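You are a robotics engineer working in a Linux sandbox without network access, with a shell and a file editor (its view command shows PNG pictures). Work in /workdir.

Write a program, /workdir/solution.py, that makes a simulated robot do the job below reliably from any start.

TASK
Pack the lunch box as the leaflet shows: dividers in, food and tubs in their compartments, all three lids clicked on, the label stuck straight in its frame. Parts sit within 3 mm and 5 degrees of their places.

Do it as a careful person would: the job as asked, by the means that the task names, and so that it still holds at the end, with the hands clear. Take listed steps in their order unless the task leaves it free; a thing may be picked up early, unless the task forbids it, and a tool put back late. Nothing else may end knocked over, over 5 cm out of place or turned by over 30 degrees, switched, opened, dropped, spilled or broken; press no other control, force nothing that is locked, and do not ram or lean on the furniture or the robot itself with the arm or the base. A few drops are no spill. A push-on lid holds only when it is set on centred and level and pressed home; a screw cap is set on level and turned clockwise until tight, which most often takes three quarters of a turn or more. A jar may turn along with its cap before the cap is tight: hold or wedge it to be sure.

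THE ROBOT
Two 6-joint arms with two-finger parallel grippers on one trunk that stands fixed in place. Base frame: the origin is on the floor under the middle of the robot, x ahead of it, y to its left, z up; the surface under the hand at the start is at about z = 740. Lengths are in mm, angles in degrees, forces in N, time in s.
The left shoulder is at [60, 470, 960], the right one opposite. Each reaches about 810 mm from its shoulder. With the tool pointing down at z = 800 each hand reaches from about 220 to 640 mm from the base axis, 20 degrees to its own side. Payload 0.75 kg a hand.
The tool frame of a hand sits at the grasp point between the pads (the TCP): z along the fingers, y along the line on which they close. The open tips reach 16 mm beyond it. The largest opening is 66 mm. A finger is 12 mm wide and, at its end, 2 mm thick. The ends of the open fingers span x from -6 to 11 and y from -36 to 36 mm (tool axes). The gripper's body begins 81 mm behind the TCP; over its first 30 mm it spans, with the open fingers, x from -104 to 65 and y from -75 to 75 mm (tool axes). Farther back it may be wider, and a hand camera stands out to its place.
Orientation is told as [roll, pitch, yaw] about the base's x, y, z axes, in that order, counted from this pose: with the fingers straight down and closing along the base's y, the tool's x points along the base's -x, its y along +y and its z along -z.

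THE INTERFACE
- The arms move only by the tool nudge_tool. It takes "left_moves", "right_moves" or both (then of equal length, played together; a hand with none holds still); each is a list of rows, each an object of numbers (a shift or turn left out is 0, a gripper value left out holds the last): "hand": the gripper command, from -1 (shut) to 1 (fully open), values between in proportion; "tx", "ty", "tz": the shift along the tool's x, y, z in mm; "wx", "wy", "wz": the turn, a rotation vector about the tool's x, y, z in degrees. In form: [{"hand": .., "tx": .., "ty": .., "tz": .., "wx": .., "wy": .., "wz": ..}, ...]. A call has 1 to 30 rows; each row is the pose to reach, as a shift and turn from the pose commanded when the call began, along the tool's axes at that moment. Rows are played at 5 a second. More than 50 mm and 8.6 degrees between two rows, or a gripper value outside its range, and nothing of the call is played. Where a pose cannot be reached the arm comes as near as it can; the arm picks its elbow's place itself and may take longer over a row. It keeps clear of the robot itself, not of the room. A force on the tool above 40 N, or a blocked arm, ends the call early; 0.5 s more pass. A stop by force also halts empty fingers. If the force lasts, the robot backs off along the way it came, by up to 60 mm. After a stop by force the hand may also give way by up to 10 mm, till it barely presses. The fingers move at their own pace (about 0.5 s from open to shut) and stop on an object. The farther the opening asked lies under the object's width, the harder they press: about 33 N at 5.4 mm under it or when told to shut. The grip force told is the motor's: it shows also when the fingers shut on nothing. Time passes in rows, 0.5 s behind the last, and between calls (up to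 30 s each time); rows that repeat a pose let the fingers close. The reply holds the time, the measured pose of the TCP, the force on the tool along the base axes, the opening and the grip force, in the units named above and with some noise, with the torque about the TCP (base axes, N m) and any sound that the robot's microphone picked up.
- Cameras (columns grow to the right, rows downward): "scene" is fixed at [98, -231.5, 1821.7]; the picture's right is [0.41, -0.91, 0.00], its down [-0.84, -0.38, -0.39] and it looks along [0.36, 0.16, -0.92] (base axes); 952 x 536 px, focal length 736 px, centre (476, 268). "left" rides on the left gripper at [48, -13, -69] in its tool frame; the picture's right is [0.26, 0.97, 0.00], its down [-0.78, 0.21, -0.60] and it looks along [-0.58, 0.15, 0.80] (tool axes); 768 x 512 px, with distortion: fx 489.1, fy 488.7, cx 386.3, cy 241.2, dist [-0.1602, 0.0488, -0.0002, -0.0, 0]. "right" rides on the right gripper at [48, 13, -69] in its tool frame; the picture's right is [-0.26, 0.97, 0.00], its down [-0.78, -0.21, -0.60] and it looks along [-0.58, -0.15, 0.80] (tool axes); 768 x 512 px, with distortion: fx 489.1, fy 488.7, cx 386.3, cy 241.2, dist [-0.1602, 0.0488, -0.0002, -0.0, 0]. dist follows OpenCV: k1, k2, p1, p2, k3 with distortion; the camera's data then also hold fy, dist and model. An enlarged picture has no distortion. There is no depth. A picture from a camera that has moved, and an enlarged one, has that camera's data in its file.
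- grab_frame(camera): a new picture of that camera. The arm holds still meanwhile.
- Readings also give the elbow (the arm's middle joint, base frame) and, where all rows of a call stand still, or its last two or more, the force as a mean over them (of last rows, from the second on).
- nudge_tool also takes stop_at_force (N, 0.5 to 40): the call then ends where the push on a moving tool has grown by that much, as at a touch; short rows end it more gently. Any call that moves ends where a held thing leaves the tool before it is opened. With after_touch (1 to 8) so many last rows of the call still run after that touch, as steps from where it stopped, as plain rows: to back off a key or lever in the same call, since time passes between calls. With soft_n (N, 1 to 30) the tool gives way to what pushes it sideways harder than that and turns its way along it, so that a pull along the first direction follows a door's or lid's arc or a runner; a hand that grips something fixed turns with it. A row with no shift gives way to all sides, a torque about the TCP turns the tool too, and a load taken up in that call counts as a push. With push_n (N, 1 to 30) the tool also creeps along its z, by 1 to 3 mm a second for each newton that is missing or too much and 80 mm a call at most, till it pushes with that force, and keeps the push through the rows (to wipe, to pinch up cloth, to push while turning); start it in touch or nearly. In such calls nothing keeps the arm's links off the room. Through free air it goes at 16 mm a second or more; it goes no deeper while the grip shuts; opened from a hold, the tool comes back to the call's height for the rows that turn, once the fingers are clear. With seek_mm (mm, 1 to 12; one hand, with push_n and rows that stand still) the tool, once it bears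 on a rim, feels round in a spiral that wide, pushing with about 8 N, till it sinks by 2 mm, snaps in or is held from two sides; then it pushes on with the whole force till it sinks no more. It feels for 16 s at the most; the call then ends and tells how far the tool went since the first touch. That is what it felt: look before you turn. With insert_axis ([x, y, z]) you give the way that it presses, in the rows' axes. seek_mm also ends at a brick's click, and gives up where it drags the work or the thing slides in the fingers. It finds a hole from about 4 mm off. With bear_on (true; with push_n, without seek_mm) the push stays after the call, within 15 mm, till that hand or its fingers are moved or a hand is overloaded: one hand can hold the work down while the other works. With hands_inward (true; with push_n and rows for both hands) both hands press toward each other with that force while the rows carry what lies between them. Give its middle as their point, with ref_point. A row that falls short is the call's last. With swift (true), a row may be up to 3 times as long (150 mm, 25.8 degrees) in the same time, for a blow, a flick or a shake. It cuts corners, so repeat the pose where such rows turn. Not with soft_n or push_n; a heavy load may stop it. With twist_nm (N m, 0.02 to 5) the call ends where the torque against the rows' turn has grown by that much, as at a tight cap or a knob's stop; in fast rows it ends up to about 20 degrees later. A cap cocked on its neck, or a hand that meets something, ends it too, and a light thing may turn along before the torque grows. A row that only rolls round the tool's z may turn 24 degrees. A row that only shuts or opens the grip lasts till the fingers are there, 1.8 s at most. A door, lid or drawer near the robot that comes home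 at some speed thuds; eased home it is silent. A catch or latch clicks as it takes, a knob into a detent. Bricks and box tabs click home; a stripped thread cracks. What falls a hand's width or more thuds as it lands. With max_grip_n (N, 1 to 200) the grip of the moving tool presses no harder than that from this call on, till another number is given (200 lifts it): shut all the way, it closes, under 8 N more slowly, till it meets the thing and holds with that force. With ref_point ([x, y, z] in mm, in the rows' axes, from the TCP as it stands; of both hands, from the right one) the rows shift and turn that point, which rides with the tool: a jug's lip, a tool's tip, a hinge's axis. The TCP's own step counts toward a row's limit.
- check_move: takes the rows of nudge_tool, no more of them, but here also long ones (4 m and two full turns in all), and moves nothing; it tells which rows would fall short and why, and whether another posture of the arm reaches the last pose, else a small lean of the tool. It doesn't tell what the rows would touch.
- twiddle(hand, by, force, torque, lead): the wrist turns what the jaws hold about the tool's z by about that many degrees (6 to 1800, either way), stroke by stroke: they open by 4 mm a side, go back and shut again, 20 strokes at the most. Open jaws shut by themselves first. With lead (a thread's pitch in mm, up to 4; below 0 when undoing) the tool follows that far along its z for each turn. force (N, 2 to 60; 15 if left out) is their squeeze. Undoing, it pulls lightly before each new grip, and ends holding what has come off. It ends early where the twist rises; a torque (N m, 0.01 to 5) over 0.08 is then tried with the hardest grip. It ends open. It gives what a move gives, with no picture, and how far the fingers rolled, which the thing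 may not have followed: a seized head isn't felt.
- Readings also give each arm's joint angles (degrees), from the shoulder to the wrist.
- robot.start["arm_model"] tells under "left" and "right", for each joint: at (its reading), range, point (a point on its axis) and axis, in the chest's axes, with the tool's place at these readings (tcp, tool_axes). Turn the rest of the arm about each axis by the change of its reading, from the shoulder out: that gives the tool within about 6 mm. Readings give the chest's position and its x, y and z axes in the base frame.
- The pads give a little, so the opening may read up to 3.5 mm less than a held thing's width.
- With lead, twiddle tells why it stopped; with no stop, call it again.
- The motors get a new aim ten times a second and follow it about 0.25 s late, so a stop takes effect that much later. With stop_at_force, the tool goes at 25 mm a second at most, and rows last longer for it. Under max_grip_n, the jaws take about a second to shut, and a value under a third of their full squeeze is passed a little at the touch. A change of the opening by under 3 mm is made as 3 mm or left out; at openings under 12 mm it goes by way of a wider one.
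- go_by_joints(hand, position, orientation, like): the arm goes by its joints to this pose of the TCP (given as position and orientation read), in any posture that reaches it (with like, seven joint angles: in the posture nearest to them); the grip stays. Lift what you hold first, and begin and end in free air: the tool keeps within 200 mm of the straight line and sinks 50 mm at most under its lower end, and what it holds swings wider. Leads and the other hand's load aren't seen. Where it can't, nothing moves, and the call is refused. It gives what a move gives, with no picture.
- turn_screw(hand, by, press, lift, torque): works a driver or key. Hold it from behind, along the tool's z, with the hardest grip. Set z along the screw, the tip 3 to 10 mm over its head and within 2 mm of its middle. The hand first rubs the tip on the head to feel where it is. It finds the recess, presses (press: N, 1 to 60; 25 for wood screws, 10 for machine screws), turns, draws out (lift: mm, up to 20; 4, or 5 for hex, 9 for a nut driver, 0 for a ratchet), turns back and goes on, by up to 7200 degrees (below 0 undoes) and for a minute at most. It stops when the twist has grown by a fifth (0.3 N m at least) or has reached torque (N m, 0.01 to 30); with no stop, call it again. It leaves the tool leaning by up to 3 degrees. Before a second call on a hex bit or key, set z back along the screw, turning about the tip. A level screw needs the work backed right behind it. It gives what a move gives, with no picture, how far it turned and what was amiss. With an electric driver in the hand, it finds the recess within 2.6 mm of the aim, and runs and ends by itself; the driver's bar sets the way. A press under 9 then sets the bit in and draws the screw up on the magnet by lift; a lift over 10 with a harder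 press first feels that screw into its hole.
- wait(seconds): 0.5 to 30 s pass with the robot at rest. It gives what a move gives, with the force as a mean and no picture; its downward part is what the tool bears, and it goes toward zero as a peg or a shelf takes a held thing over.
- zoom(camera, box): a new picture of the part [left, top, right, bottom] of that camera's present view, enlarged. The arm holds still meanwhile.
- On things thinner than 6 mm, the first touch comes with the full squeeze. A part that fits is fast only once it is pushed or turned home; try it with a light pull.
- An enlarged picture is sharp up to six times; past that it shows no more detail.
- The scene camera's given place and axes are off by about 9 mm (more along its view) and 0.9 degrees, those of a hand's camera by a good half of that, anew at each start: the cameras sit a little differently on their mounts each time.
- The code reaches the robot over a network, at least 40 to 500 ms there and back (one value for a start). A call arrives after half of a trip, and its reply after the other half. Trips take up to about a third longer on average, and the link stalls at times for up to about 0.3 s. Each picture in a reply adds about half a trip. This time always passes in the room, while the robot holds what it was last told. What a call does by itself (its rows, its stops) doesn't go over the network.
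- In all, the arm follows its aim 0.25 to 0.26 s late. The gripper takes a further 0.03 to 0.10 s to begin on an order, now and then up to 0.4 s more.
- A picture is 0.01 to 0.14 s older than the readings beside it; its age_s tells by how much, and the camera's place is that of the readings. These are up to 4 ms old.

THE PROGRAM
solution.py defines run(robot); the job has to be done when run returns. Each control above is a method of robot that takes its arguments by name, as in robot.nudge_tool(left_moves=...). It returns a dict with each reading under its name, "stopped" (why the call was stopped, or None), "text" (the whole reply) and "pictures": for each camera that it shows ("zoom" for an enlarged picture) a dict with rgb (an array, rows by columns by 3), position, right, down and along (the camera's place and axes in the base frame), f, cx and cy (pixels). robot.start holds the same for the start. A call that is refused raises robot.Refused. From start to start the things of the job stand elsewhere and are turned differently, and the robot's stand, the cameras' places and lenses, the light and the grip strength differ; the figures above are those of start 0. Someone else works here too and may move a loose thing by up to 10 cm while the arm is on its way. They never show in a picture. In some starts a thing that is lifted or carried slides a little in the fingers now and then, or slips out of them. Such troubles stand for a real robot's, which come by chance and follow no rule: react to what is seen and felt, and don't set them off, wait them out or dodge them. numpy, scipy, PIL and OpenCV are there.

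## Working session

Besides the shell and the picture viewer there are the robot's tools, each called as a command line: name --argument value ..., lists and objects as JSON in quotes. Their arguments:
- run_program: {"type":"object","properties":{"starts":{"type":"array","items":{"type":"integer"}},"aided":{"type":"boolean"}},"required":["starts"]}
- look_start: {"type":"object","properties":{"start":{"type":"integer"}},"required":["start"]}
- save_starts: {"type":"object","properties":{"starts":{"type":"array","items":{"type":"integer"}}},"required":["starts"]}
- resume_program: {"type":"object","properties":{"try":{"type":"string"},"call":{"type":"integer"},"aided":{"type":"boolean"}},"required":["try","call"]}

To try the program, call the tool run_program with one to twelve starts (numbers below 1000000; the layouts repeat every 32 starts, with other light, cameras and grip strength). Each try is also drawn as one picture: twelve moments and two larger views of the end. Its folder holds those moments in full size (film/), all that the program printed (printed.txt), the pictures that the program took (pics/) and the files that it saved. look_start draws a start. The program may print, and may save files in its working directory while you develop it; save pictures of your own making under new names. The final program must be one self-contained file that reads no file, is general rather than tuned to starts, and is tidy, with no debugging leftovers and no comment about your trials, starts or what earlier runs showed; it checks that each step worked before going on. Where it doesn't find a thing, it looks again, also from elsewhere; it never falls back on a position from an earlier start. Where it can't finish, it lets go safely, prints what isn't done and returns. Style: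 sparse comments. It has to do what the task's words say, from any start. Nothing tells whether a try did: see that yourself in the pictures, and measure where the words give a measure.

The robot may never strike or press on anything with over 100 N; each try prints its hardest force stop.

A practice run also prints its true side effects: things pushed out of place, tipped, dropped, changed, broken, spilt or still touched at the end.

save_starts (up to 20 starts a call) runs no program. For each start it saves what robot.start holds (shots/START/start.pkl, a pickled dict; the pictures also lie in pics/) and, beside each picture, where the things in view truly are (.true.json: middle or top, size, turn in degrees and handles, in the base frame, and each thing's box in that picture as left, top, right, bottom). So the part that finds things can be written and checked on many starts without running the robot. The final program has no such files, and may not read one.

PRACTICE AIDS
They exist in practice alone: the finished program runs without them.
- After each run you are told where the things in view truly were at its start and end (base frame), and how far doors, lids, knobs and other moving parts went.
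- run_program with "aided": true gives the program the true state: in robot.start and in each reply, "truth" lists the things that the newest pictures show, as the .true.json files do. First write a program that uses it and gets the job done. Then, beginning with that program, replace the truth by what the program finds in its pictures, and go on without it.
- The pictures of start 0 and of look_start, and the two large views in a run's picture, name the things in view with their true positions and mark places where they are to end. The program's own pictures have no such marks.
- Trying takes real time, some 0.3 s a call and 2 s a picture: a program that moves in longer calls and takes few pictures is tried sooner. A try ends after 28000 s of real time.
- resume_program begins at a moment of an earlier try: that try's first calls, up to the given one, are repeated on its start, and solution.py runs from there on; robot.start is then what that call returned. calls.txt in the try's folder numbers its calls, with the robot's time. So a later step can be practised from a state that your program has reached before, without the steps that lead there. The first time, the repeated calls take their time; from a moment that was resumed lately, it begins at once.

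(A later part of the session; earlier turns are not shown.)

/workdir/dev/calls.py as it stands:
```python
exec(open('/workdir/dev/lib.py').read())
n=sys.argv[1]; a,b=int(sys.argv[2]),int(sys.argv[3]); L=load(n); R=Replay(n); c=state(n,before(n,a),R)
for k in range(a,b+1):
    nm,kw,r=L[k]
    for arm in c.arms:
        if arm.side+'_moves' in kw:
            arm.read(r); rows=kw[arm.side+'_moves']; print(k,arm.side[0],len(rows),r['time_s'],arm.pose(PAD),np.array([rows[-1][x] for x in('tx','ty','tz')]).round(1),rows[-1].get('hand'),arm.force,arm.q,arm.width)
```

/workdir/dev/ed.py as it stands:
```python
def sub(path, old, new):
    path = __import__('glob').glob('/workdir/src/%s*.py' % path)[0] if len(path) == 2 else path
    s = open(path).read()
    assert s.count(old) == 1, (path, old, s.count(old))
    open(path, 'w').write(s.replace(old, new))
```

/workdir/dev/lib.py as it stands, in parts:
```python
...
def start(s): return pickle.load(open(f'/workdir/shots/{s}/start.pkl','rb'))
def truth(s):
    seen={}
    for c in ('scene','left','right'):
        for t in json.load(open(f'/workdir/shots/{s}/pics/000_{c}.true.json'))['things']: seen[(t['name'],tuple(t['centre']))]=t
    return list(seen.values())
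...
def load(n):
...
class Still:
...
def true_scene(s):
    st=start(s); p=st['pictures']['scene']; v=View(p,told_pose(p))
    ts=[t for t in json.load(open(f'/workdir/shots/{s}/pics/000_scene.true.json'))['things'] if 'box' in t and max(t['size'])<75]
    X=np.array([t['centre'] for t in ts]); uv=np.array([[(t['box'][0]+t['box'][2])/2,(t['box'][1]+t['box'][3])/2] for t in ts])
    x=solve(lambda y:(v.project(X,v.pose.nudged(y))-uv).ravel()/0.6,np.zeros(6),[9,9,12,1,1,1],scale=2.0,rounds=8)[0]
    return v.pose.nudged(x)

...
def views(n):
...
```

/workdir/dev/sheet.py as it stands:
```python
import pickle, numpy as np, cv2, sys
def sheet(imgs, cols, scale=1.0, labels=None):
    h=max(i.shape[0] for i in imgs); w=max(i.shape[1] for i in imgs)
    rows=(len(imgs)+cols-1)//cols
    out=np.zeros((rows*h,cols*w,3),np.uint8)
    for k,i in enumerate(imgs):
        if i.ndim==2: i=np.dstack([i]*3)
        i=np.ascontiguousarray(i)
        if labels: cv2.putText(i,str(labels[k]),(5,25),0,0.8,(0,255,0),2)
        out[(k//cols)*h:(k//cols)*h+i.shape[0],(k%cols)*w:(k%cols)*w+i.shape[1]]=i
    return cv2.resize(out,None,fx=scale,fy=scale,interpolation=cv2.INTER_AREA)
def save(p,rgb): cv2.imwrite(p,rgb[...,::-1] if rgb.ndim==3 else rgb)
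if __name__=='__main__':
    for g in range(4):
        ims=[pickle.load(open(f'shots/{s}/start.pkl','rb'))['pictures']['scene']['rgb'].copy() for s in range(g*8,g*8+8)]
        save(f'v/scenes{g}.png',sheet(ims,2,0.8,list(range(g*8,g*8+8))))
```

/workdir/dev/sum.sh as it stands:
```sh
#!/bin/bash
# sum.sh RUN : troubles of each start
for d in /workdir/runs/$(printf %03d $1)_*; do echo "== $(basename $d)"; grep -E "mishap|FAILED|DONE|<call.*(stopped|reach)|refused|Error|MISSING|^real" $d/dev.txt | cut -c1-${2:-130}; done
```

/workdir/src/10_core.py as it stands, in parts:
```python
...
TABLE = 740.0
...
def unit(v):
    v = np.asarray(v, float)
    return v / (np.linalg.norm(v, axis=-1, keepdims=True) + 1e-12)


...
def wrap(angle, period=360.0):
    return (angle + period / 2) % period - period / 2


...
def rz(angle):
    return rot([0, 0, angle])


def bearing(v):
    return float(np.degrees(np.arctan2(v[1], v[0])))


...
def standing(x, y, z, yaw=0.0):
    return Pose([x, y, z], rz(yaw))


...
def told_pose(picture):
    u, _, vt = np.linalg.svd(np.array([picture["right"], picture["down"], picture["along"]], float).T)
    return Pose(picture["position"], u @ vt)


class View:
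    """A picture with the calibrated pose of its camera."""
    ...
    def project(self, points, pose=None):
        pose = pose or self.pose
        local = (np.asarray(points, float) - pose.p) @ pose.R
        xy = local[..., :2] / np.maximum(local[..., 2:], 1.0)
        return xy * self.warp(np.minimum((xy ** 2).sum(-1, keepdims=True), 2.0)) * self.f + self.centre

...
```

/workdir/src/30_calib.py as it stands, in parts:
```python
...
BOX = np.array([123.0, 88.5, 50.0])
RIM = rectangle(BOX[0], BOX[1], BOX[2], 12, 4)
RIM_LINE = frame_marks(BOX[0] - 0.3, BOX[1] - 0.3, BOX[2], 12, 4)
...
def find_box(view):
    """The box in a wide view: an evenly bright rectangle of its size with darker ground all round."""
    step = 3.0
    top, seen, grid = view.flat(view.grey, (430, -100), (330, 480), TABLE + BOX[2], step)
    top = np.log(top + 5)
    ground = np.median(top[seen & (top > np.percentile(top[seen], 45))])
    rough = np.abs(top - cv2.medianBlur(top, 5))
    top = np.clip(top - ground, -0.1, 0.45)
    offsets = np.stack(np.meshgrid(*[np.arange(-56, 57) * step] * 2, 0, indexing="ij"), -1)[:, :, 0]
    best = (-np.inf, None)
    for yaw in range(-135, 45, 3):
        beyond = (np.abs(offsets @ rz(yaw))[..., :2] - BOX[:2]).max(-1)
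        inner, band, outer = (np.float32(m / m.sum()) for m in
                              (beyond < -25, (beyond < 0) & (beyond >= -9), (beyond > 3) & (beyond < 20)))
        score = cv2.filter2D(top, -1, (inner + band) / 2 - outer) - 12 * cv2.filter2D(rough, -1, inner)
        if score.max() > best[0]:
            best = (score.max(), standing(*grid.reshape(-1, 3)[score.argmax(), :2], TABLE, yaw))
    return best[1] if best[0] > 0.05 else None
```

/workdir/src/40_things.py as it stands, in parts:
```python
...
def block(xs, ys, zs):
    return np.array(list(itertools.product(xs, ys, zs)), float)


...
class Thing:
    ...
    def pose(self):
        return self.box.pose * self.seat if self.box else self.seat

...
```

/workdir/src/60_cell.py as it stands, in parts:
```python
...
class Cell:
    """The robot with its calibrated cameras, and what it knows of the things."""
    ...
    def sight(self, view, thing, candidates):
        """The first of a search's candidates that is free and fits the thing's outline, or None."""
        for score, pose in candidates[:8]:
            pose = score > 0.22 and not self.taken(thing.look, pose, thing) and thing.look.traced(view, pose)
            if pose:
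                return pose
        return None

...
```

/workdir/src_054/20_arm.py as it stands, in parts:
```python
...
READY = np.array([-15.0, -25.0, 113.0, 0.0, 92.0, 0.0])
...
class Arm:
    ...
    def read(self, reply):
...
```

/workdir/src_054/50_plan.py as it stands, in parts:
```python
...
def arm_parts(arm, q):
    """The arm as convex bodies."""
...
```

```bash
cd /workdir; dev/sum.sh 60; python3 dev/score.py 60; cat runs/060_start102/dev.txt | head -30 | cut -c1-200
```

```text
== 060_start101
[171]    mishap the croquette isn't where it was
DONE
real 1622 s, cpu 130 s, sim 1466.6
== 060_start102
real 12 s, cpu 2 s, sim 10.9
== 060_start103
[126]    mishap the short divider doesn't meet the wall
   <call 506 t=914.8> stopped in row 8 (right hand): the held thing left the tool; the commanded pose is now the measured one []
[506]    mishap the right hand was stopped on its way
[506]    mishap the right hand was stopped on its way
DONE
real 1578 s, cpu 157 s, sim 1422.8
== 060_start104
[462]    mishap the right hand met something on its way down
DONE
real 1553 s, cpu 116 s, sim 1449.3
== 060_start105
[132]    mishap the short divider doesn't meet the wall
   <call 260 t=482.3> stopped in row 7 (right hand): the held thing left the tool; the commanded pose is now the measured one []
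[260]    mishap the right hand was stopped on its way
[260]    mishap the right hand was stopped on its way
DONE
real 1515 s, cpu 140 s, sim 1393.0
== 060_start106
DONE
real 1864 s, cpu 281 s, sim 1575.8
== 060_start107
[190]    mishap the croquette isn't where it was
DONE
real 1768 s, cpu 102 s, sim 1685.3
== 060_start108
   <refused> go_by_joints it found no way there; nothing moved {'hand': 'right', 'position': [348.98616043593535, -146.77162670029
DONE
real 1447 s, cpu 112 s, sim 1307.4
== 060_start109
   <call 191 t=352.9> stopped in row 7 (left hand): the held thing left the tool; the commanded pose is now the measured one []
[191]    mishap the left hand was stopped on its way
[191]    mishap the left hand was stopped on its way
   <call 311 t=587.3> stopped in row 8 (right hand): the held thing left the tool; the commanded pose is now the measured one []
[311]    mishap the right hand was stopped on its way
[311]    mishap the right hand was stopped on its way
   <call 793 t=1436.8> stopped in row 9 (right hand): the held thing left the tool; the commanded pose is now the measured one []
[793]    mishap the right hand was stopped on its way
[793]    mishap the right hand was stopped on its way
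   <call 809 t=1472.6> stopped in row 8 (right hand): the held thing left the tool; the commanded pose is now the measured one []
[809]    mishap the right hand was stopped on its way
[809]    mishap the right hand was stopped on its way
DONE
real 1892 s, cpu 193 s, sim 1667.4
== 060_start110
[213]    mishap the rib isn't where it was
DONE
real 1468 s, cpu 98 s, sim 1409.4
== 060_start76
   <call 175 t=393.9> stopped in row 7 (left hand): the held thing left the tool; the commanded pose is now the measured one []
[175]    mishap the left hand was stopped on its way
[175]    mishap the left hand was stopped on its way
   <call 344 t=770.6> stopped in row 14 (right hand): the held thing left the tool; the commanded pose is now the measured one []
[344]    mishap the right hand was stopped on its way
[344]    mishap the right hand was stopped on its way
FAILED the label isn't seen over its frame
real 1851 s, cpu 147 s, sim 1688.5
== 060_start79
[253]    mishap the rib isn't where it was
DONE
real 1612 s, cpu 109 s, sim 1531.4
060_start101 landings 2 15 ['slice 2.1(1.0,-1.9) a0 t0 z755', 'label 1.0(1.0,-0.1) a0 t0 z793']
060_start102 not done
060_start103 landings 1 15 ['label 1.0(-1.0,-0.3) a0 t0 z793']
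060_start104 landings 1 15 ['label 1.4(-0.8,-1.1) a0 t0 z793']
060_start105 landings 1 15 ['slice 2.2(2.0,-0.9) a0 t0 z755', 'slice 2.5(2.0,-1.5) a0 t0 z755', 'label 1.0(1.0,0.2) a0 t0 z793']
060_start106 landings 1 15 ['label 1.4(1.1,0.9) a0 t0 z793']
060_start107 landings 2 15 ['label 0.0(0.0,0.0) a0 t0 z793']
060_start108 landings 1 15 ['rib 2.1(-2.1,0.1) a1 t0 z758', 'slice 2.0(-1.5,-1.3) a0 t0 z755', 'label 1.0(-1.0,0.0) a-0 t0 z793']
060_start109 landings 2 15 ['label 0.0(0.0,0.0) a0 t0 z793']
060_start110 landings 1 15 ['label 2.0(-2.0,-0.2) a0 t0 z793']
060_start76 not done
060_start79 landings 1 15 ['label 1.0(-1.0,0.0) a0 t0 z793']
Traceback (most recent call last):
  File "solution.py", line 2617, in run
    _R[0] = _Log(robot); _run(_R[0])
                         ~~~~^^^^^^^
  File "solution.py", line 2550, in run
    c = boot(robot)
  File "solution.py", line 2541, in boot
    c = Job(robot, leaflet()); c.calibrate(); dbg('box', c.box.pose.p, c.box.pose.yaw, truth_of('cream lunch'), [a.white for a in c.arms], c.scene_white)
                               ~~~~~~~~~~~^^
  File "solution.py", line 1534, in calibrate
    raise Failed("the cameras couldn't be calibrated on the box")
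<run_path>.Failed: the cameras couldn't be calibrated on the box
real 12 s, cpu 2 s, sim 10.9
```

```bash
cd /workdir && sed -n '/label plan/,$p' runs/060_start76/dev.txt | grep -v -E "came|way|checkpoint" | cut -c1-200 | head -70; ls runs/060_start102/pics
```

```text
[745] label plan (np.float64(1.4842626958873155), 2) (30, 60)
[750]    label [-1.19  0.91  1.   -0.09 -0.12 -0.03] fit 0.96 vis 0.82 [([450.0, -484.0, 815.0], -121.0, 0)]
[753]    pinch [-0.9  -0.46 -2.02  0.18  0.2   0.07] 17.0 [([450.0, -484.0, 816.0], -121.0, 0)]
[755]    pinched [-0.88  0.55 -1.25  0.12  0.28  0.18] 0.0 [([435.0, -475.0, 836.0], -121.0, 80)]
[761]       frame [-0.44 -0.22  0.21] -0.0 fit 0.71 vis 0.49
[764]       frame [ 0.24  0.04 -0.18] -0.1 fit 0.89 vis 0.50
[764]       band [-0.35  0.69  0.  ] 0.0 tilt 17 fit 1.00 vis 0.62 [([356.0, -210.0, 813.0], -90.0, 33)] [([347.0, -210.0, 765.0], -90.0, 0)]
[766]       frame [-0.08  0.03 -0.18] 0.1 fit 0.86 vis 0.50
[766]       band [-1.01 -0.26  0.  ] 0.1 tilt 14 fit 1.00 vis 0.62 [([354.0, -209.0, 812.0], -90.0, 31)] [([347.0, -210.0, 765.0], -90.0, 0)]
[768]       frame [-0.28  0.34 -0.3 ] -0.0 fit 0.88 vis 0.57
[768]       band [0.58 0.1  0.  ] -0.2 tilt 2 fit 1.00 vis 0.67 [([352.0, -211.0, 803.0], -90.0, 3)] [([347.0, -210.0, 765.0], -90.0, 0)]
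[781]       sight box [ 347.22 -209.69  740.  ] -85.6 score 1 fit 0.04 vis 1.00 [([321.0, -237.0, 765.0], -90.0, 0)]
[782]       sight box [ 319.92 -235.03  740.  ] -89.8 score 1 fit 0.92 vis 1.00 [([321.0, -237.0, 765.0], -90.0, 0)]
[783]       sight box [ 320.04 -235.55  740.  ] -89.8 score 1 fit 1.00 vis 1.00 [([321.0, -237.0, 765.0], -90.0, 0)]
[783]       frame [-0.08  0.11 -0.4 ] 0.0 fit 0.99 vis 1.00
FAILED the label isn't seen over its frame
Traceback (most recent call last):
  File "solution.py", line 2557, in run
    c.stick()
    ~~~~~~~^^
  File "solution.py", line 2477, in stick
    miss = self.label_miss(view, self.frame_seen(view, self.frame()) or self.frame(), 0)
  File "solution.py", line 2391, in label_miss
    raise Mishap("the label isn't seen over its frame")
<run_path>.Mishap: the label isn't seen over its frame
real 1851 s, cpu 147 s, sim 1688.5
000_left.json
000_left.png
000_right.json
000_right.png
000_scene.json
000_scene.png
004_scene.json
004_scene.png
005_scene.json
005_scene.png
006_scene.json
006_scene.png
007_scene.json
007_scene.png
```

```bash
cd /workdir && python3 dev/calls.py 060_start76 745 783 | cut -c1-170; cat dev/see.py; ls runs/060_start76/film | tail -20
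```

```text
746 r 15 1611.1 [ 491.84 -366.15  957.4 ] [-156.4  216.7  109.1] -0.48765220339055093 [ 0.4 -0.8  2.3] [  9.89  -3.44 127.01  48.06  13.38 -65.81] 17.0
748 r 4 1614.3 [ 491.68 -382.91  891.96] [19.4  2.   6.6] -0.48765220339055093 [ 0.9 -0.9  1.2] [ 20.94   6.05 132.56  66.41 -18.59 -90.97] 17.0
749 r 16 1618.5 [ 412.39 -455.42  825.07] [113.7  13.8  -9.3] -0.48765220339055093 [-2.8 -2.5  2.7] [  34.37   23.55  138.38   84.99  -58.68 -115.73] 17.0
751 r 7 1621.4 [ 420.   -463.59  819.72] [ 2.2 -0.4 14.2] None [-3.3 -0.5  3.8] [  32.07   24.98  137.8    82.17  -58.16 -114.39] 17.0
752 r 9 1624.1 [ 424.55 -468.06  823.37] [ 0.6 -8.2  3.4] None [-3.8 -0.7  2.2] [  30.65   24.08  137.61   81.51  -57.37 -115.3 ] 17.0
754 r 1 1626.1 [ 424.58 -467.05  824.15] [0. 0. 0.] -1.0 [-4.3 -0.8  3.1] [  30.83   23.93  137.55   81.76  -57.38 -115.66] 0.0
756 r 10 1629.8 [ 424.82 -467.78  846.5 ] [  6.1 -22.8 -12.8] None [ 4.  2. -5.] [  30.75   19.15  137.95   84.49  -57.26 -120.39] 0.0
757 r 15 1633.8 [ 459.4  -266.3   914.24] [-165.3  -28.6 -135.1] None [-0.1 -0.4 -3.7] [ 37.36   4.71 133.06  57.22 -22.37 -97.19] 0.0
758 r 2 1635.1 [ 441.74 -227.8   927.24] [-36.4  17.6 -14.6] None [-0.5  1.1 -2.6] [ 38.82   2.09 132.06  50.05 -13.63 -90.64] 0.0
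760 r 16 1640.7 [ 345.48 -212.01  857.02] [77.1 45.4 16.1] None [0.9 0.6 2.9] [ 60.17  15.26 116.7  -45.13  52.23   1.76] 0.0
762 r 3 1643.0 [ 344.98 -209.57  848.24] [-7.3  0.3  4.5] None [-3.7 -5.1  0.6] [ 60.24  16.55 116.69 -45.38  51.08   2.63] 0.0
763 r 9 1645.7 [ 329.19 -208.32  832.33] [ 1.1 27.5  7. ] None [ 0.9 -0.2  2.6] [ 62.8   17.71 119.32 -47.75  49.33   8.71] 0.0
765 r 2 1647.9 [ 328.01 -208.02  830.06] [-0.9 -1.4 -4.1] None [ 2.7  4.5 -2.8] [ 62.94  17.81 119.75 -48.14  48.67   9.51] 0.0
767 r 15 1652.7 [ 323.66 -209.3   812.76] [-1.6 17.2 17. ] None [1.8 1.3 2.2] [ 63.49  20.05 120.83 -50.08  46.71  13.26] 0.0
769 r 1 1654.8 [ 322.56 -209.99  811.09] [0. 0. 0.] -0.7575757575757576 [-1.2  0.   1.8] [ 63.49  20.25 120.83 -49.73  46.73  13.11] 8.2
770 r 19 1659.5 [ 308.07 -207.12  847.52] [  2.1 -14.5 -45.1] None [ 1.  -0.2 -4.2] [ 65.99  14.45 120.58 -45.55  52.4    9.12] 8.2
771 r 16 1663.7 [ 368.25 -196.35  819.24] [ -4.9 -32.7  69.8] -1.0 [-0.3  0.5  2.8] [ 42.67  24.31 102.79  -3.26  52.98   2.53] 0.0
772 r 4 1665.4 [ 371.24 -193.95  813.1 ] [-0.5 -0.2 14.2] None [-1.7 -0.4 14.6] [ 42.67  25.14 102.8   -3.34  51.34   2.66] 0.0
773 r 1 1666.6 [ 371.66 -193.68  809.74] [-1.  -0.2  3.2] None [-4.2 -3.1 14.2] [ 42.65  25.87 102.32  -3.32  51.58   2.62] 0.0
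774 r 1 1667.7 [ 371.24 -193.82  806.55] [ 3.5 -0.9  3.1] None [ 0.1  2.3 10.5] [ 42.68  26.29 102.35  -3.33  51.33   2.66] 0.0
775 r 1 1668.8 [ 370.51 -194.43  805.27] [-0.9 -1.2 -8.6] None [4.5 6.  0.8] [ 42.68  26.41 102.45  -3.33  51.31   2.67] 0.0
776 r 1 1669.9 [ 369.07 -196.39  805.28] [ 0.9 -0.1 -1.7] None [ 5.1  6.7 -0.2] [ 42.56  26.12 102.98  -3.21  51.18   2.68] 0.0
777 r 30 1676.8 [ 345.61 -219.7   799.29] [33.1  1.5 14.3] None [ 0.1  1.2 13.4] [ 42.44  22.14 111.58  -3.59  46.45   3.01] 0.0
778 r 24 1682.6 [ 319.84 -220.9   799.73] [ 12.3  14.8 -14.4] None [1.7 2.6 0.5] [ 44.99  19.79 115.63  -3.59  45.55   5.01] 0.0
779 r 5 1684.5 [ 321.12 -221.41  819.68] [ -3.4  -2.3 -22.1] None [-0.4 -1.2  0.1] [ 44.84  17.16 114.81  -3.67  48.91   5.05] 0.0
780 r 15 1688.5 [ 276.68 -521.53 1053.8 ] [ 244.7 -207.9 -228. ] None [ 0.5  1.1 -4.2] [-16.25 -25.21 114.     1.3   91.44  -1.02] 0.0
exec(open('/workdir/dev/lib.py').read())
# see.py run scale cols call...
V=views(sys.argv[1]); calls=[int(a) for a in sys.argv[4:]] or list(V)
print(list(V))
save('v/a.png',sheet([overlay(V[k]) for k in calls],int(sys.argv[3]),float(sys.argv[2]),calls))
00_0s.png
01_38s.png
02_96s.png
03_155s.png
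04_269s.png
05_377s.png
06_592s.png
07_830s.png
08_1029s.png
09_1207s.png
10_1495s.png
11_1696s.png
```

View /workdir/runs/060_start102/pics/004_scene.png

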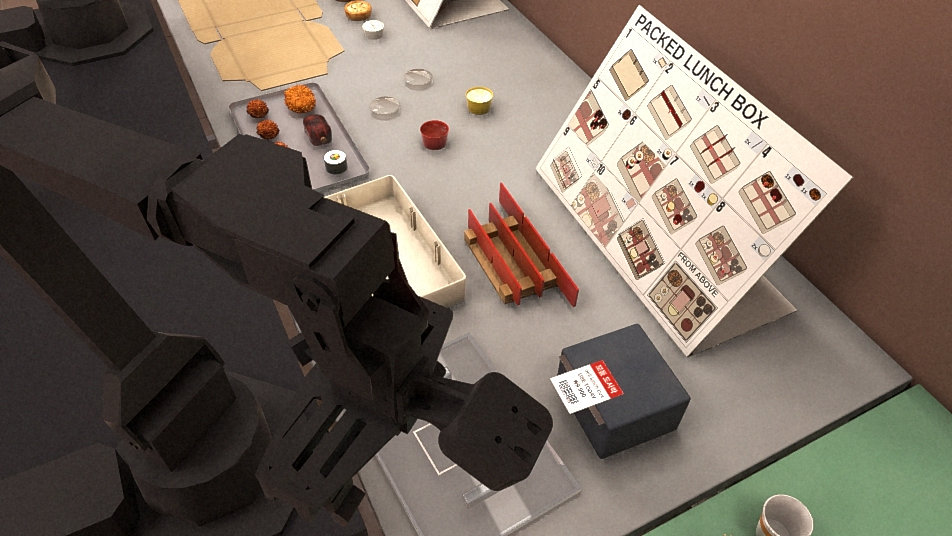

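```bash
cd /workdir && cat > t_cam.py <<'E'
exec(open('/workdir/dev/lib.py').read())
P=[]
for s in sorted(map(int,os.listdir('shots'))):
    st=start(s); p=st['pictures']['scene']; P.append(np.r_[s,p['position'],p['along'],p['f'],st['arm_model']['right']['point'][1]])
for d in glob.glob('runs/060*')+glob.glob('runs/055*'):
    p=json.load(open(d+'/pics/000_scene.json')); P.append(np.r_[int(d.split('start')[1]),p['position'],p['along'],p['f'],0,0,0])
P=np.array(P); print(len(P)); print(np.percentile(P[:,1:8],[0,5,25,50,75,95,100],axis=0)); print(P[np.argsort(P[:,3])][:14,:8])
E
python3 t_cam.py; python3 dev/calls.py 060_start102 1 3 | cut -c1-170
```

```text
98
[[-161.3  -982.8  1383.1     0.07   -0.72   -0.99  446.7 ]
 [-113.53 -588.73 1740.85    0.11   -0.07   -0.99  498.9 ]
 [  25.68 -316.15 1809.07    0.19    0.03   -0.97  591.33]
 [ 101.45 -219.55 1840.2     0.23    0.16   -0.95  654.9 ]
 [ 161.85 -141.25 2063.12    0.31    0.23   -0.93  736.3 ]
 [ 230.13   38.95 2175.13    0.38    0.37   -0.84  736.3 ]
 [ 275.6   590.1  2179.9     0.4     0.74   -0.57  736.3 ]]
[[ 203.     40.2  -982.8  1383.1     0.35    0.74   -0.57  701.2 ]
 [ 230.    156.1   590.1  1412.2     0.23   -0.72   -0.65  604.3 ]
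 [ 235.    139.8  -969.2  1466.4     0.29    0.7    -0.66  654.5 ]
 [ 102.    142.1  -888.4  1530.1     0.3     0.59   -0.75  704.1 ]
 [ 212.    140.9  -764.2  1581.3     0.21    0.58   -0.79  546.2 ]
 [  81.     30.4  -179.7  1769.      0.38    0.14   -0.91  736.3 ]
 [  80.     35.2  -140.9  1774.7     0.36    0.09   -0.93  692.1 ]
 [ 110.     58.4  -246.3  1776.3     0.38    0.22   -0.9   736.3 ]
 [ 214.    152.4   242.7  1776.8     0.24   -0.17   -0.96  499.2 ]
 [ 236.    -19.3  -397.6  1780.5     0.33    0.26   -0.91  673.4 ]
 [  26.     25.2  -158.7  1784.4     0.35   -0.05   -0.93  599.9 ]
 [  25.    199.4  -453.7  1787.6     0.12    0.36   -0.92  446.7 ]
 [  31.     27.1  -125.9  1789.2     0.32    0.21   -0.93  705.2 ]
 [ 108.     97.4    60.2  1789.3     0.22   -0.17   -0.96  466.6 ]]Traceback (most recent call last):
  File "/workdir/dev/calls.py", line 2, in <module>
    n=sys.argv[1]; a,b=int(sys.argv[2]),int(sys.argv[3]); L=load(n); R=Replay(n); c=state(n,before(n,a),R)
                                                                                            ~~~~~~^^^^^
  File "<string>", line 91, in before
ValueError: max() iterable argument is empty
```

View /workdir/runs/060_start102/pics/000_scene.png

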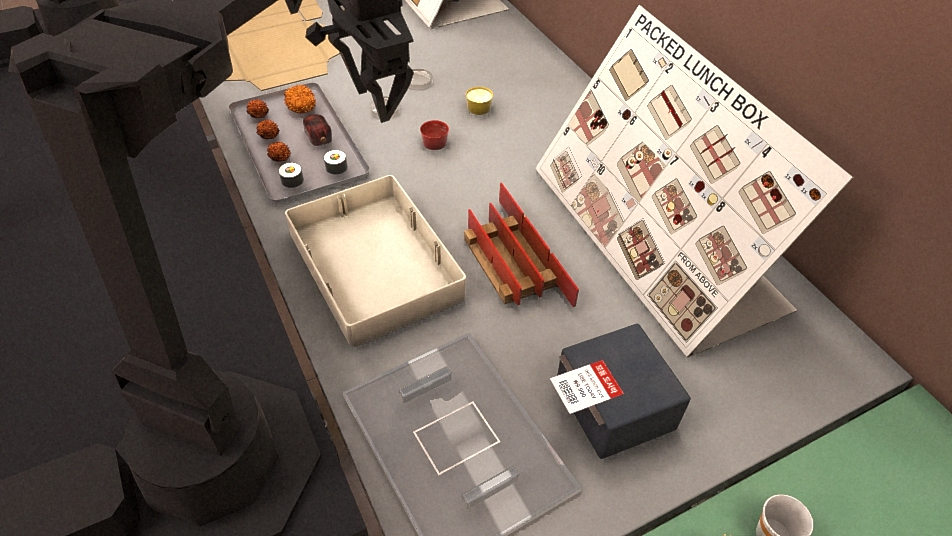

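save_starts --starts '[240,241,242,243,244,245,246,247,248,249,250,251,252,253,254,255,256,257,258,259]'

```text
shots/240: start.pkl, pics/000_scene.true.json, pics/000_right.true.json, pics/000_left.true.json
shots/241: start.pkl, pics/000_scene.true.json, pics/000_right.true.json, pics/000_left.true.json
shots/242: start.pkl, pics/000_scene.true.json, pics/000_right.true.json, pics/000_left.true.json
shots/243: start.pkl, pics/000_scene.true.json, pics/000_right.true.json, pics/000_left.true.json
shots/244: start.pkl, pics/000_scene.true.json, pics/000_right.true.json, pics/000_left.true.json
shots/245: start.pkl, pics/000_scene.true.json, pics/000_right.true.json, pics/000_left.true.json
shots/246: start.pkl, pics/000_scene.true.json, pics/000_right.true.json, pics/000_left.true.json
shots/247: start.pkl, pics/000_scene.true.json, pics/000_right.true.json, pics/000_left.true.json
shots/248: start.pkl, pics/000_scene.true.json, pics/000_right.true.json, pics/000_left.true.json
shots/249: start.pkl, pics/000_scene.true.json, pics/000_right.true.json, pics/000_left.true.json
shots/250: start.pkl, pics/000_scene.true.json, pics/000_right.true.json, pics/000_left.true.json
shots/251: start.pkl, pics/000_scene.true.json, pics/000_right.true.json, pics/000_left.true.json
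shots/252: start.pkl, pics/000_scene.true.json, pics/000_right.true.json, pics/000_left.true.json
shots/253: start.pkl, pics/000_scene.true.json, pics/000_right.true.json, pics/000_left.true.json
shots/254: start.pkl, pics/000_scene.true.json, pics/000_right.true.json, pics/000_left.true.json
shots/255: start.pkl, pics/000_scene.true.json, pics/000_right.true.json, pics/000_left.true.json
shots/256: start.pkl, pics/000_scene.true.json, pics/000_right.true.json, pics/000_left.true.json
shots/257: start.pkl, pics/000_scene.true.json, pics/000_right.true.json, pics/000_left.true.json
shots/258: start.pkl, pics/000_scene.true.json, pics/000_right.true.json, pics/000_left.true.json
shots/259: start.pkl, pics/000_scene.true.json, pics/000_right.true.json, pics/000_left.true.json
```

save_starts --starts '[260,261,262,263,264,265,266,267,268,269,270,271,272,273,274,275,276,277,278,279]'

```text
shots/260: start.pkl, pics/000_scene.true.json, pics/000_right.true.json, pics/000_left.true.json
shots/261: start.pkl, pics/000_scene.true.json, pics/000_right.true.json, pics/000_left.true.json
shots/262: start.pkl, pics/000_scene.true.json, pics/000_right.true.json, pics/000_left.true.json
shots/263: start.pkl, pics/000_scene.true.json, pics/000_right.true.json, pics/000_left.true.json
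shots/264: start.pkl, pics/000_scene.true.json, pics/000_right.true.json, pics/000_left.true.json
shots/265: start.pkl, pics/000_scene.true.json, pics/000_right.true.json, pics/000_left.true.json
shots/266: start.pkl, pics/000_scene.true.json, pics/000_right.true.json, pics/000_left.true.json
shots/267: start.pkl, pics/000_scene.true.json, pics/000_right.true.json, pics/000_left.true.json
shots/268: start.pkl, pics/000_scene.true.json, pics/000_right.true.json, pics/000_left.true.json
shots/269: start.pkl, pics/000_scene.true.json, pics/000_right.true.json, pics/000_left.true.json
shots/270: start.pkl, pics/000_scene.true.json, pics/000_right.true.json, pics/000_left.true.json
shots/271: start.pkl, pics/000_scene.true.json, pics/000_right.true.json, pics/000_left.true.json
shots/272: start.pkl, pics/000_scene.true.json, pics/000_right.true.json, pics/000_left.true.json
shots/273: start.pkl, pics/000_scene.true.json, pics/000_right.true.json, pics/000_left.true.json
shots/274: start.pkl, pics/000_scene.true.json, pics/000_right.true.json, pics/000_left.true.json
shots/275: start.pkl, pics/000_scene.true.json, pics/000_right.true.json, pics/000_left.true.json
shots/276: start.pkl, pics/000_scene.true.json, pics/000_right.true.json, pics/000_left.true.json
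shots/277: start.pkl, pics/000_scene.true.json, pics/000_right.true.json, pics/000_left.true.json
shots/278: start.pkl, pics/000_scene.true.json, pics/000_right.true.json, pics/000_left.true.json
shots/279: start.pkl, pics/000_scene.true.json, pics/000_right.true.json, pics/000_left.true.json
```

save_starts --starts '[280,281,282,283,284,285,286,287,288,289,290,291,292,293,294,295,296,297,298,299]'

```text
shots/280: start.pkl, pics/000_scene.true.json, pics/000_right.true.json, pics/000_left.true.json
shots/281: start.pkl, pics/000_scene.true.json, pics/000_right.true.json, pics/000_left.true.json
shots/282: start.pkl, pics/000_scene.true.json, pics/000_right.true.json, pics/000_left.true.json
shots/283: start.pkl, pics/000_scene.true.json, pics/000_right.true.json, pics/000_left.true.json
shots/284: start.pkl, pics/000_scene.true.json, pics/000_right.true.json, pics/000_left.true.json
shots/285: start.pkl, pics/000_scene.true.json, pics/000_right.true.json, pics/000_left.true.json
shots/286: start.pkl, pics/000_scene.true.json, pics/000_right.true.json, pics/000_left.true.json
shots/287: start.pkl, pics/000_scene.true.json, pics/000_right.true.json, pics/000_left.true.json
shots/288: start.pkl, pics/000_scene.true.json, pics/000_right.true.json, pics/000_left.true.json
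shots/289: start.pkl, pics/000_scene.true.json, pics/000_right.true.json, pics/000_left.true.json
shots/290: start.pkl, pics/000_scene.true.json, pics/000_right.true.json, pics/000_left.true.json
shots/291: start.pkl, pics/000_scene.true.json, pics/000_right.true.json, pics/000_left.true.json
shots/292: start.pkl, pics/000_scene.true.json, pics/000_right.true.json, pics/000_left.true.json
shots/293: start.pkl, pics/000_scene.true.json, pics/000_right.true.json, pics/000_left.true.json
shots/294: start.pkl, pics/000_scene.true.json, pics/000_right.true.json, pics/000_left.true.json
shots/295: start.pkl, pics/000_scene.true.json, pics/000_right.true.json, pics/000_left.true.json
shots/296: start.pkl, pics/000_scene.true.json, pics/000_right.true.json, pics/000_left.true.json
shots/297: start.pkl, pics/000_scene.true.json, pics/000_right.true.json, pics/000_left.true.json
shots/298: start.pkl, pics/000_scene.true.json, pics/000_right.true.json, pics/000_left.true.json
shots/299: start.pkl, pics/000_scene.true.json, pics/000_right.true.json, pics/000_left.true.json
```

save_starts --starts '[102,111,112,113,114,115,116,117,118,119,120,121,122,123,124,125,126,127,128,129]'

```text
shots/102: start.pkl, pics/000_scene.true.json, pics/000_right.true.json, pics/000_left.true.json
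shots/111: start.pkl, pics/000_scene.true.json, pics/000_right.true.json, pics/000_left.true.json
shots/112: start.pkl, pics/000_scene.true.json, pics/000_right.true.json, pics/000_left.true.json
shots/113: start.pkl, pics/000_scene.true.json, pics/000_right.true.json, pics/000_left.true.json
shots/114: start.pkl, pics/000_scene.true.json, pics/000_right.true.json, pics/000_left.true.json
shots/115: start.pkl, pics/000_scene.true.json, pics/000_right.true.json, pics/000_left.true.json
shots/116: start.pkl, pics/000_scene.true.json, pics/000_right.true.json, pics/000_left.true.json
shots/117: start.pkl, pics/000_scene.true.json, pics/000_right.true.json, pics/000_left.true.json
shots/118: start.pkl, pics/000_scene.true.json, pics/000_right.true.json, pics/000_left.true.json
shots/119: start.pkl, pics/000_scene.true.json, pics/000_right.true.json, pics/000_left.true.json
shots/120: start.pkl, pics/000_scene.true.json, pics/000_right.true.json, pics/000_left.true.json
shots/121: start.pkl, pics/000_scene.true.json, pics/000_right.true.json, pics/000_left.true.json
shots/122: start.pkl, pics/000_scene.true.json, pics/000_right.true.json, pics/000_left.true.json
shots/123: start.pkl, pics/000_scene.true.json, pics/000_right.true.json, pics/000_left.true.json
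shots/124: start.pkl, pics/000_scene.true.json, pics/000_right.true.json, pics/000_left.true.json
shots/125: start.pkl, pics/000_scene.true.json, pics/000_right.true.json, pics/000_left.true.json
shots/126: start.pkl, pics/000_scene.true.json, pics/000_right.true.json, pics/000_left.true.json
shots/127: start.pkl, pics/000_scene.true.json, pics/000_right.true.json, pics/000_left.true.json
shots/128: start.pkl, pics/000_scene.true.json, pics/000_right.true.json, pics/000_left.true.json
shots/129: start.pkl, pics/000_scene.true.json, pics/000_right.true.json, pics/000_left.true.json
```

save_starts --starts '[130,131,132,133,134,135,136,137,138,139,140,141,142,143,144,145,146,147,148,149]'

```text
shots/130: start.pkl, pics/000_scene.true.json, pics/000_right.true.json, pics/000_left.true.json
shots/131: start.pkl, pics/000_scene.true.json, pics/000_right.true.json, pics/000_left.true.json
shots/132: start.pkl, pics/000_scene.true.json, pics/000_right.true.json, pics/000_left.true.json
shots/133: start.pkl, pics/000_scene.true.json, pics/000_right.true.json, pics/000_left.true.json
shots/134: start.pkl, pics/000_scene.true.json, pics/000_right.true.json, pics/000_left.true.json
shots/135: start.pkl, pics/000_scene.true.json, pics/000_right.true.json, pics/000_left.true.json
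shots/136: start.pkl, pics/000_scene.true.json, pics/000_right.true.json, pics/000_left.true.json
shots/137: start.pkl, pics/000_scene.true.json, pics/000_right.true.json, pics/000_left.true.json
shots/138: start.pkl, pics/000_scene.true.json, pics/000_right.true.json, pics/000_left.true.json
shots/139: start.pkl, pics/000_scene.true.json, pics/000_right.true.json, pics/000_left.true.json
shots/140: start.pkl, pics/000_scene.true.json, pics/000_right.true.json, pics/000_left.true.json
shots/141: start.pkl, pics/000_scene.true.json, pics/000_right.true.json, pics/000_left.true.json
shots/142: start.pkl, pics/000_scene.true.json, pics/000_right.true.json, pics/000_left.true.json
shots/143: start.pkl, pics/000_scene.true.json, pics/000_right.true.json, pics/000_left.true.json
shots/144: start.pkl, pics/000_scene.true.json, pics/000_right.true.json, pics/000_left.true.json
shots/145: start.pkl, pics/000_scene.true.json, pics/000_right.true.json, pics/000_left.true.json
shots/146: start.pkl, pics/000_scene.true.json, pics/000_right.true.json, pics/000_left.true.json
shots/147: start.pkl, pics/000_scene.true.json, pics/000_right.true.json, pics/000_left.true.json
shots/148: start.pkl, pics/000_scene.true.json, pics/000_right.true.json, pics/000_left.true.json
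shots/149: start.pkl, pics/000_scene.true.json, pics/000_right.true.json, pics/000_left.true.json
```

```bash
cd /workdir && cat > t_cam.py <<'E'
exec(open('/workdir/dev/lib.py').read())
P=[]
for s in sorted(map(int,os.listdir('shots'))):
    st=start(s); p=st['pictures']['scene']; b=[t for t in truth(s) if 'cream' in t['name']][0]
    d=unit(np.array(p['position'])-b['centre'])
    P.append(np.r_[s,p['position'],p['along'],p['f'],np.degrees(np.arccos(d[2])),bearing(d),b['yaw']])
P=np.array(P); print(len(P)); P=P[np.argsort(-P[:,8])]; print(P[:26]); print(np.percentile(P[:,8],[0,25,50,75,85]))
ims=[start(int(s))['pictures']['scene']['rgb'] for s in P[:16,0]]
save('v/a.png',sheet(ims,4,0.5,[int(s) for s in P[:16,0]]))
E
python3 t_cam.py; df -h /workdir | tail -1
```

```text
174
[[ 115.    -25.5   760.7  1365.6     0.41   -0.66   -0.63  736.3    54.78  115.82   90.  ]
 [ 203.     40.2  -982.8  1383.1     0.35    0.74   -0.57  701.2    53.83 -116.62  104.  ]
 [ 230.    156.1   590.1  1412.2     0.23   -0.72   -0.65  604.3    51.51  102.7    92.  ]
 [ 235.    139.8  -969.2  1466.4     0.29    0.7    -0.66  654.5    48.51 -110.62  104.  ]
 [ 262.    206.9  -936.3  1492.2     0.27    0.66   -0.7   592.6    45.63  -99.92   92.  ]
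 [ 284.    206.5  -859.3  1469.6     0.27    0.7    -0.66  542.2    45.62 -109.35  -94.  ]
 [ 102.    142.1  -888.4  1530.1     0.3     0.59   -0.75  704.1    42.9  -105.74   92.  ]
 [ 134.    172.8  -829.1  1601.1     0.19    0.58   -0.79  563.     37.68 -104.55   92.  ]
 [ 212.    140.9  -764.2  1581.3     0.21    0.58   -0.79  546.2    37.23 -109.11 -100.  ]
 [ 296.   -387.6  -963.5  2241.      0.39    0.47   -0.79  736.3    36.48 -133.67   -8.  ]
 [ 200.   -161.3  -700.   2004.4     0.33    0.42   -0.85  736.3    31.   -135.07   -8.  ]
 [ 249.    117.1   179.2  1785.6     0.21   -0.17   -0.96  477.6    22.59  125.39  -86.  ]
 [ 240.     60.    102.9  1758.      0.28   -0.11   -0.95  503.7    22.11  137.82  175.  ]
 [ 260.    -89.2   231.6  2138.9     0.29   -0.18   -0.94  736.3    21.88  137.25  -82.  ]
 [ 258.   -137.7  -416.9  2112.6     0.36    0.25   -0.9   736.3    21.87 -153.9   -86.  ]
 [ 114.     33.6  -233.   1829.4     0.41    0.11   -0.91  736.3    21.77 -173.52  -89.  ]
 [ 267.   -118.7  -124.6  2137.8     0.37   -0.04   -0.93  736.3    21.74  169.22  104.  ]
 [ 236.    -19.3  -397.6  1780.5     0.33    0.26   -0.91  673.4    21.73 -153.19  -88.  ]
 [ 214.    152.4   242.7  1776.8     0.24   -0.17   -0.96  499.2    21.45  125.47  -92.  ]
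 [  17.   -120.5   -13.3  2082.7     0.35   -0.06   -0.93  736.3    21.37  167.03  -91.  ]
 [  26.     25.2  -158.7  1784.4     0.35   -0.05   -0.93  599.9    21.02  168.47 -106.  ]
 [ 239.   -160.8  -221.2  2123.4     0.39    0.01   -0.92  736.3    20.91  176.27  -91.  ]
 [ 123.     -7.5  -290.5  1805.      0.43    0.15   -0.89  736.3    20.82 -168.55  -90.  ]
 [ 264.   -103.8    47.9  2137.1     0.3    -0.1    -0.95  736.3    20.74  154.72   -8.  ]
 [ 132.     32.9   139.4  1823.2     0.26   -0.13   -0.96  546.4    20.7   135.07  -82.  ]
 [ 139.    -57.    -12.2  2150.2     0.32   -0.09   -0.94  736.3    20.66  155.71  104.  ]]
[ 6.61 11.48 15.52 18.84 20.46]
/dev/vda        252G   15G   67G  19% /
```

View /workdir/v/a.png

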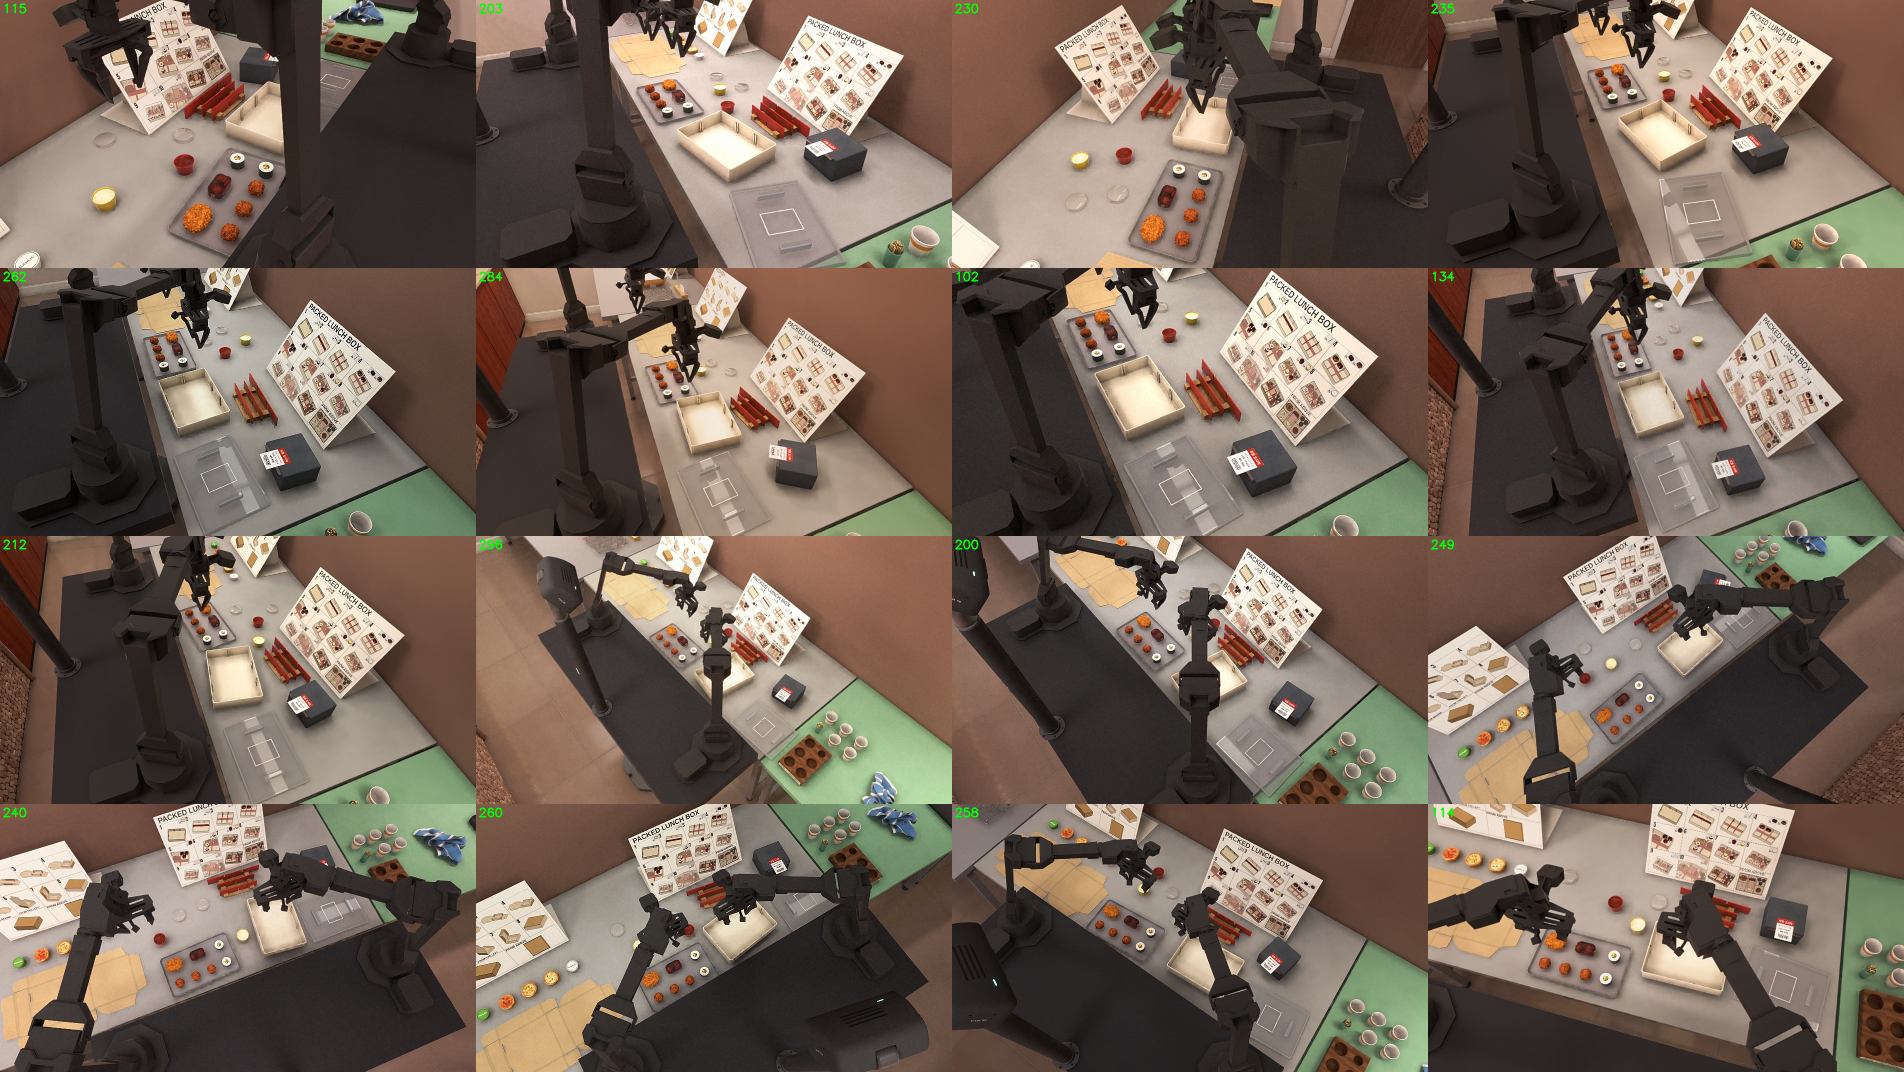

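```bash
cd /workdir && cat > t_park.py <<'E'
exec(open('/workdir/dev/lib.py').read())
def hid(c,v,arm,q,pts):
    uv=v.project(pts); cov=np.zeros(len(pts),bool)
    for part in arm_parts(arm,q):
        hull=cv2.convexHull(np.float32(v.project(part)))
        cov|=np.array([cv2.pointPolygonTest(hull,tuple(u),True)>-3 for u in uv])
    return cov.mean()
sw=list(range(-155,106,20)); print(np.array(sw))
for s in (102,115,134,200,203,212,230,235,262,284,296,249,240,258,0,17):
    st=start(s); c=Cell(Still(st),[]); p=st['pictures']['scene']; v=View(p,told_pose(p))
    b=[t for t in truth(s) if 'cream' in t['name']][0]; B=standing(*b['centre'][:2],TABLE,b['yaw'])
    box=B(block(np.linspace(-140,140,9),np.linspace(-105,105,7),(50,)))
    if s==102: print(c.right.limits)
    for a in c.arms:
        r=[hid(c,v,a,np.r_[w,READY[1:]],box) for w in sw]
        if max(r[3:9])>0: print(s,a.side[0],(np.array(r)*100).astype(int))
E
python3 t_park.py
```

```text
[-155 -135 -115  -95  -75  -55  -35  -15    5   25   45   65   85  105]
[[-175.  175.]
 [-104.   70.]
 [   2.  178.]
 [-175.  175.]
 [-105.  126.]
 [-175.  175.]]
102 r [ 0  0  0  0  0 90 98 63 36  9  0  0  0  0]
115 l [ 87  73  68 100  98  58  17   0   1   9  33  53  90  98]
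134 r [  0   0   0   0   0  28 100  92  66  31   3   0   0   0]
200 r [26 30 30 22 17 14 11 17 33 66 76 55 33 20]
203 r [ 0  0  0  0 73 82 46 12  1  0  0  0  0  0]
212 r [ 0  0  0  0  0 23 90 96 80 52 17  0  0  0]
230 l [  0   0   0   0   0   0   0  38 100 100 100  49   0   0]
235 r [ 0  0  0  0  0 63 73 41 14  0  0  0  0  0]
262 r [ 0  0  0  0  0 53 98 68 22  1  0  0  0  0]
284 r [ 0  0  0  0  0 11 73 77 34  7  0  0  0  0]
296 r [57 57 57 52 52 55 61 63 69 82 71 63 55 53]
258 r [ 0  0  0  1  0  0  0  0  0 14 50 57 20  0]
```

```bash
cd /workdir && cat > t_fb.py <<'E'
exec(open('/workdir/dev/lib.py').read())
for s in (102,134,203,212,235,262,284,115,230,200,296):
    st=start(s); p=st['pictures']['scene']; v=View(p,true_scene(s))
    b=[t for t in truth(s) if 'cream' in t['name']][0]
    f=find_box(v)
    print(s,f and (f.p[:2]-b['centre'][:2],wrap(f.yaw-b['yaw'],180)))
E
python3 t_fb.py
```

```text
102 (array([ -1., -34.]), 1.0)
134 (array([ -1., -31.]), 1.0)
203 (array([-46., -47.]), -2.0)
212 (array([ -7., -45.]), 1.0)
235 (array([ -4., -35.]), -2.0)
262 (array([  2., -49.]), 1.0)
284 (array([ -3., -34.]), 1.0)
115 (array([-2., 25.]), 0.0)
230 (array([-4., 53.]), 1.0)
200 None
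296 None
```

```bash
cd /workdir && cp -r src src_060 && python3 - <<'E'
exec(open('dev/ed.py').read())
sub('30',"""    best = (-np.inf, None)
    for yaw in range(-135, 45, 3):
        beyond = (np.abs(offsets @ rz(yaw))[..., :2] - BOX[:2]).max(-1)
        inner, band, outer = (np.float32(m / m.sum()) for m in
                              (beyond < -25, (beyond < 0) & (beyond >= -9), (beyond > 3) & (beyond < 20)))
""","""    best, sight = (-np.inf, None), view.pose.p - BOX_AREA[0]
    for yaw in range(-135, 45, 3):
        # Seen from the side, the box's foot lies nearer than its rim.
        beyond = np.array([(np.abs((offsets - depth * sight / sight[2]) @ rz(yaw))[..., :2] - BOX[:2]).max(-1)
                           for depth in np.linspace(0, BOX[2], 6)])
        inner, band, outer = (np.float32(m / m.sum()) for m in
                              (beyond.max(0) < -20, np.abs(beyond[0] + 4.5) < 4.5, np.abs(beyond.min(0) - 11.5) < 8.5))
""")
sub('30',"np.arange(-56, 57) * step","np.arange(-76, 77) * step")
sub('30',"""RIM = rectangle""","""# The middle and half size of the part of the table that the box stands on.
BOX_AREA = np.array([355.0, -150.0, TABLE + BOX[2]]), np.array([170.0, 230.0, 0.0])
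RIM = rectangle""")
E
python3 t_fb.py; cat > t_fb2.py <<'E'
exec(open('/workdir/dev/lib.py').read())
out=[]
for d in sorted(glob.glob('runs/05[15]*')+glob.glob('runs/04[35]*')+glob.glob('runs/060*')):
    n=os.path.basename(d); V=views(n); k=min(V); v=V[k]
    if not v.truth: continue
    b=[t for t in v.truth if 'cream' in t['name']]
    if not b: continue
    f=find_box(v); out.append(np.r_[f.p[:2]-b[0]['centre'][:2],wrap(f.yaw-b[0]['yaw'],180)] if f else [99,99,99])
    if np.abs(out[-1]).max()>40: print(n,out[-1])
print(len(out),np.percentile(out,[0,5,50,95,100],axis=0))
E
python3 t_fb2.py
```

```text
102 (array([-1.,  2.]), 1.0)
134 (array([-1.,  2.]), 1.0)
203 (array([-1.,  7.]), 1.0)
212 (array([-1.,  3.]), 1.0)
235 (array([-4.,  7.]), 1.0)
262 (array([-1.,  2.]), 1.0)
284 (array([0., 2.]), 1.0)
115 (array([ 4., 19.]), 60.0)
230 (array([-1., 35.]), -2.0)
200 None
296 None
060_start102 [99, 99, 99]
60 [[-37.  -19.   -2. ]
 [-23.  -16.   -2. ]
 [ -1.    4.    0. ]
 [ 27.   18.1   2. ]
 [ 99.   99.   99. ]]
```

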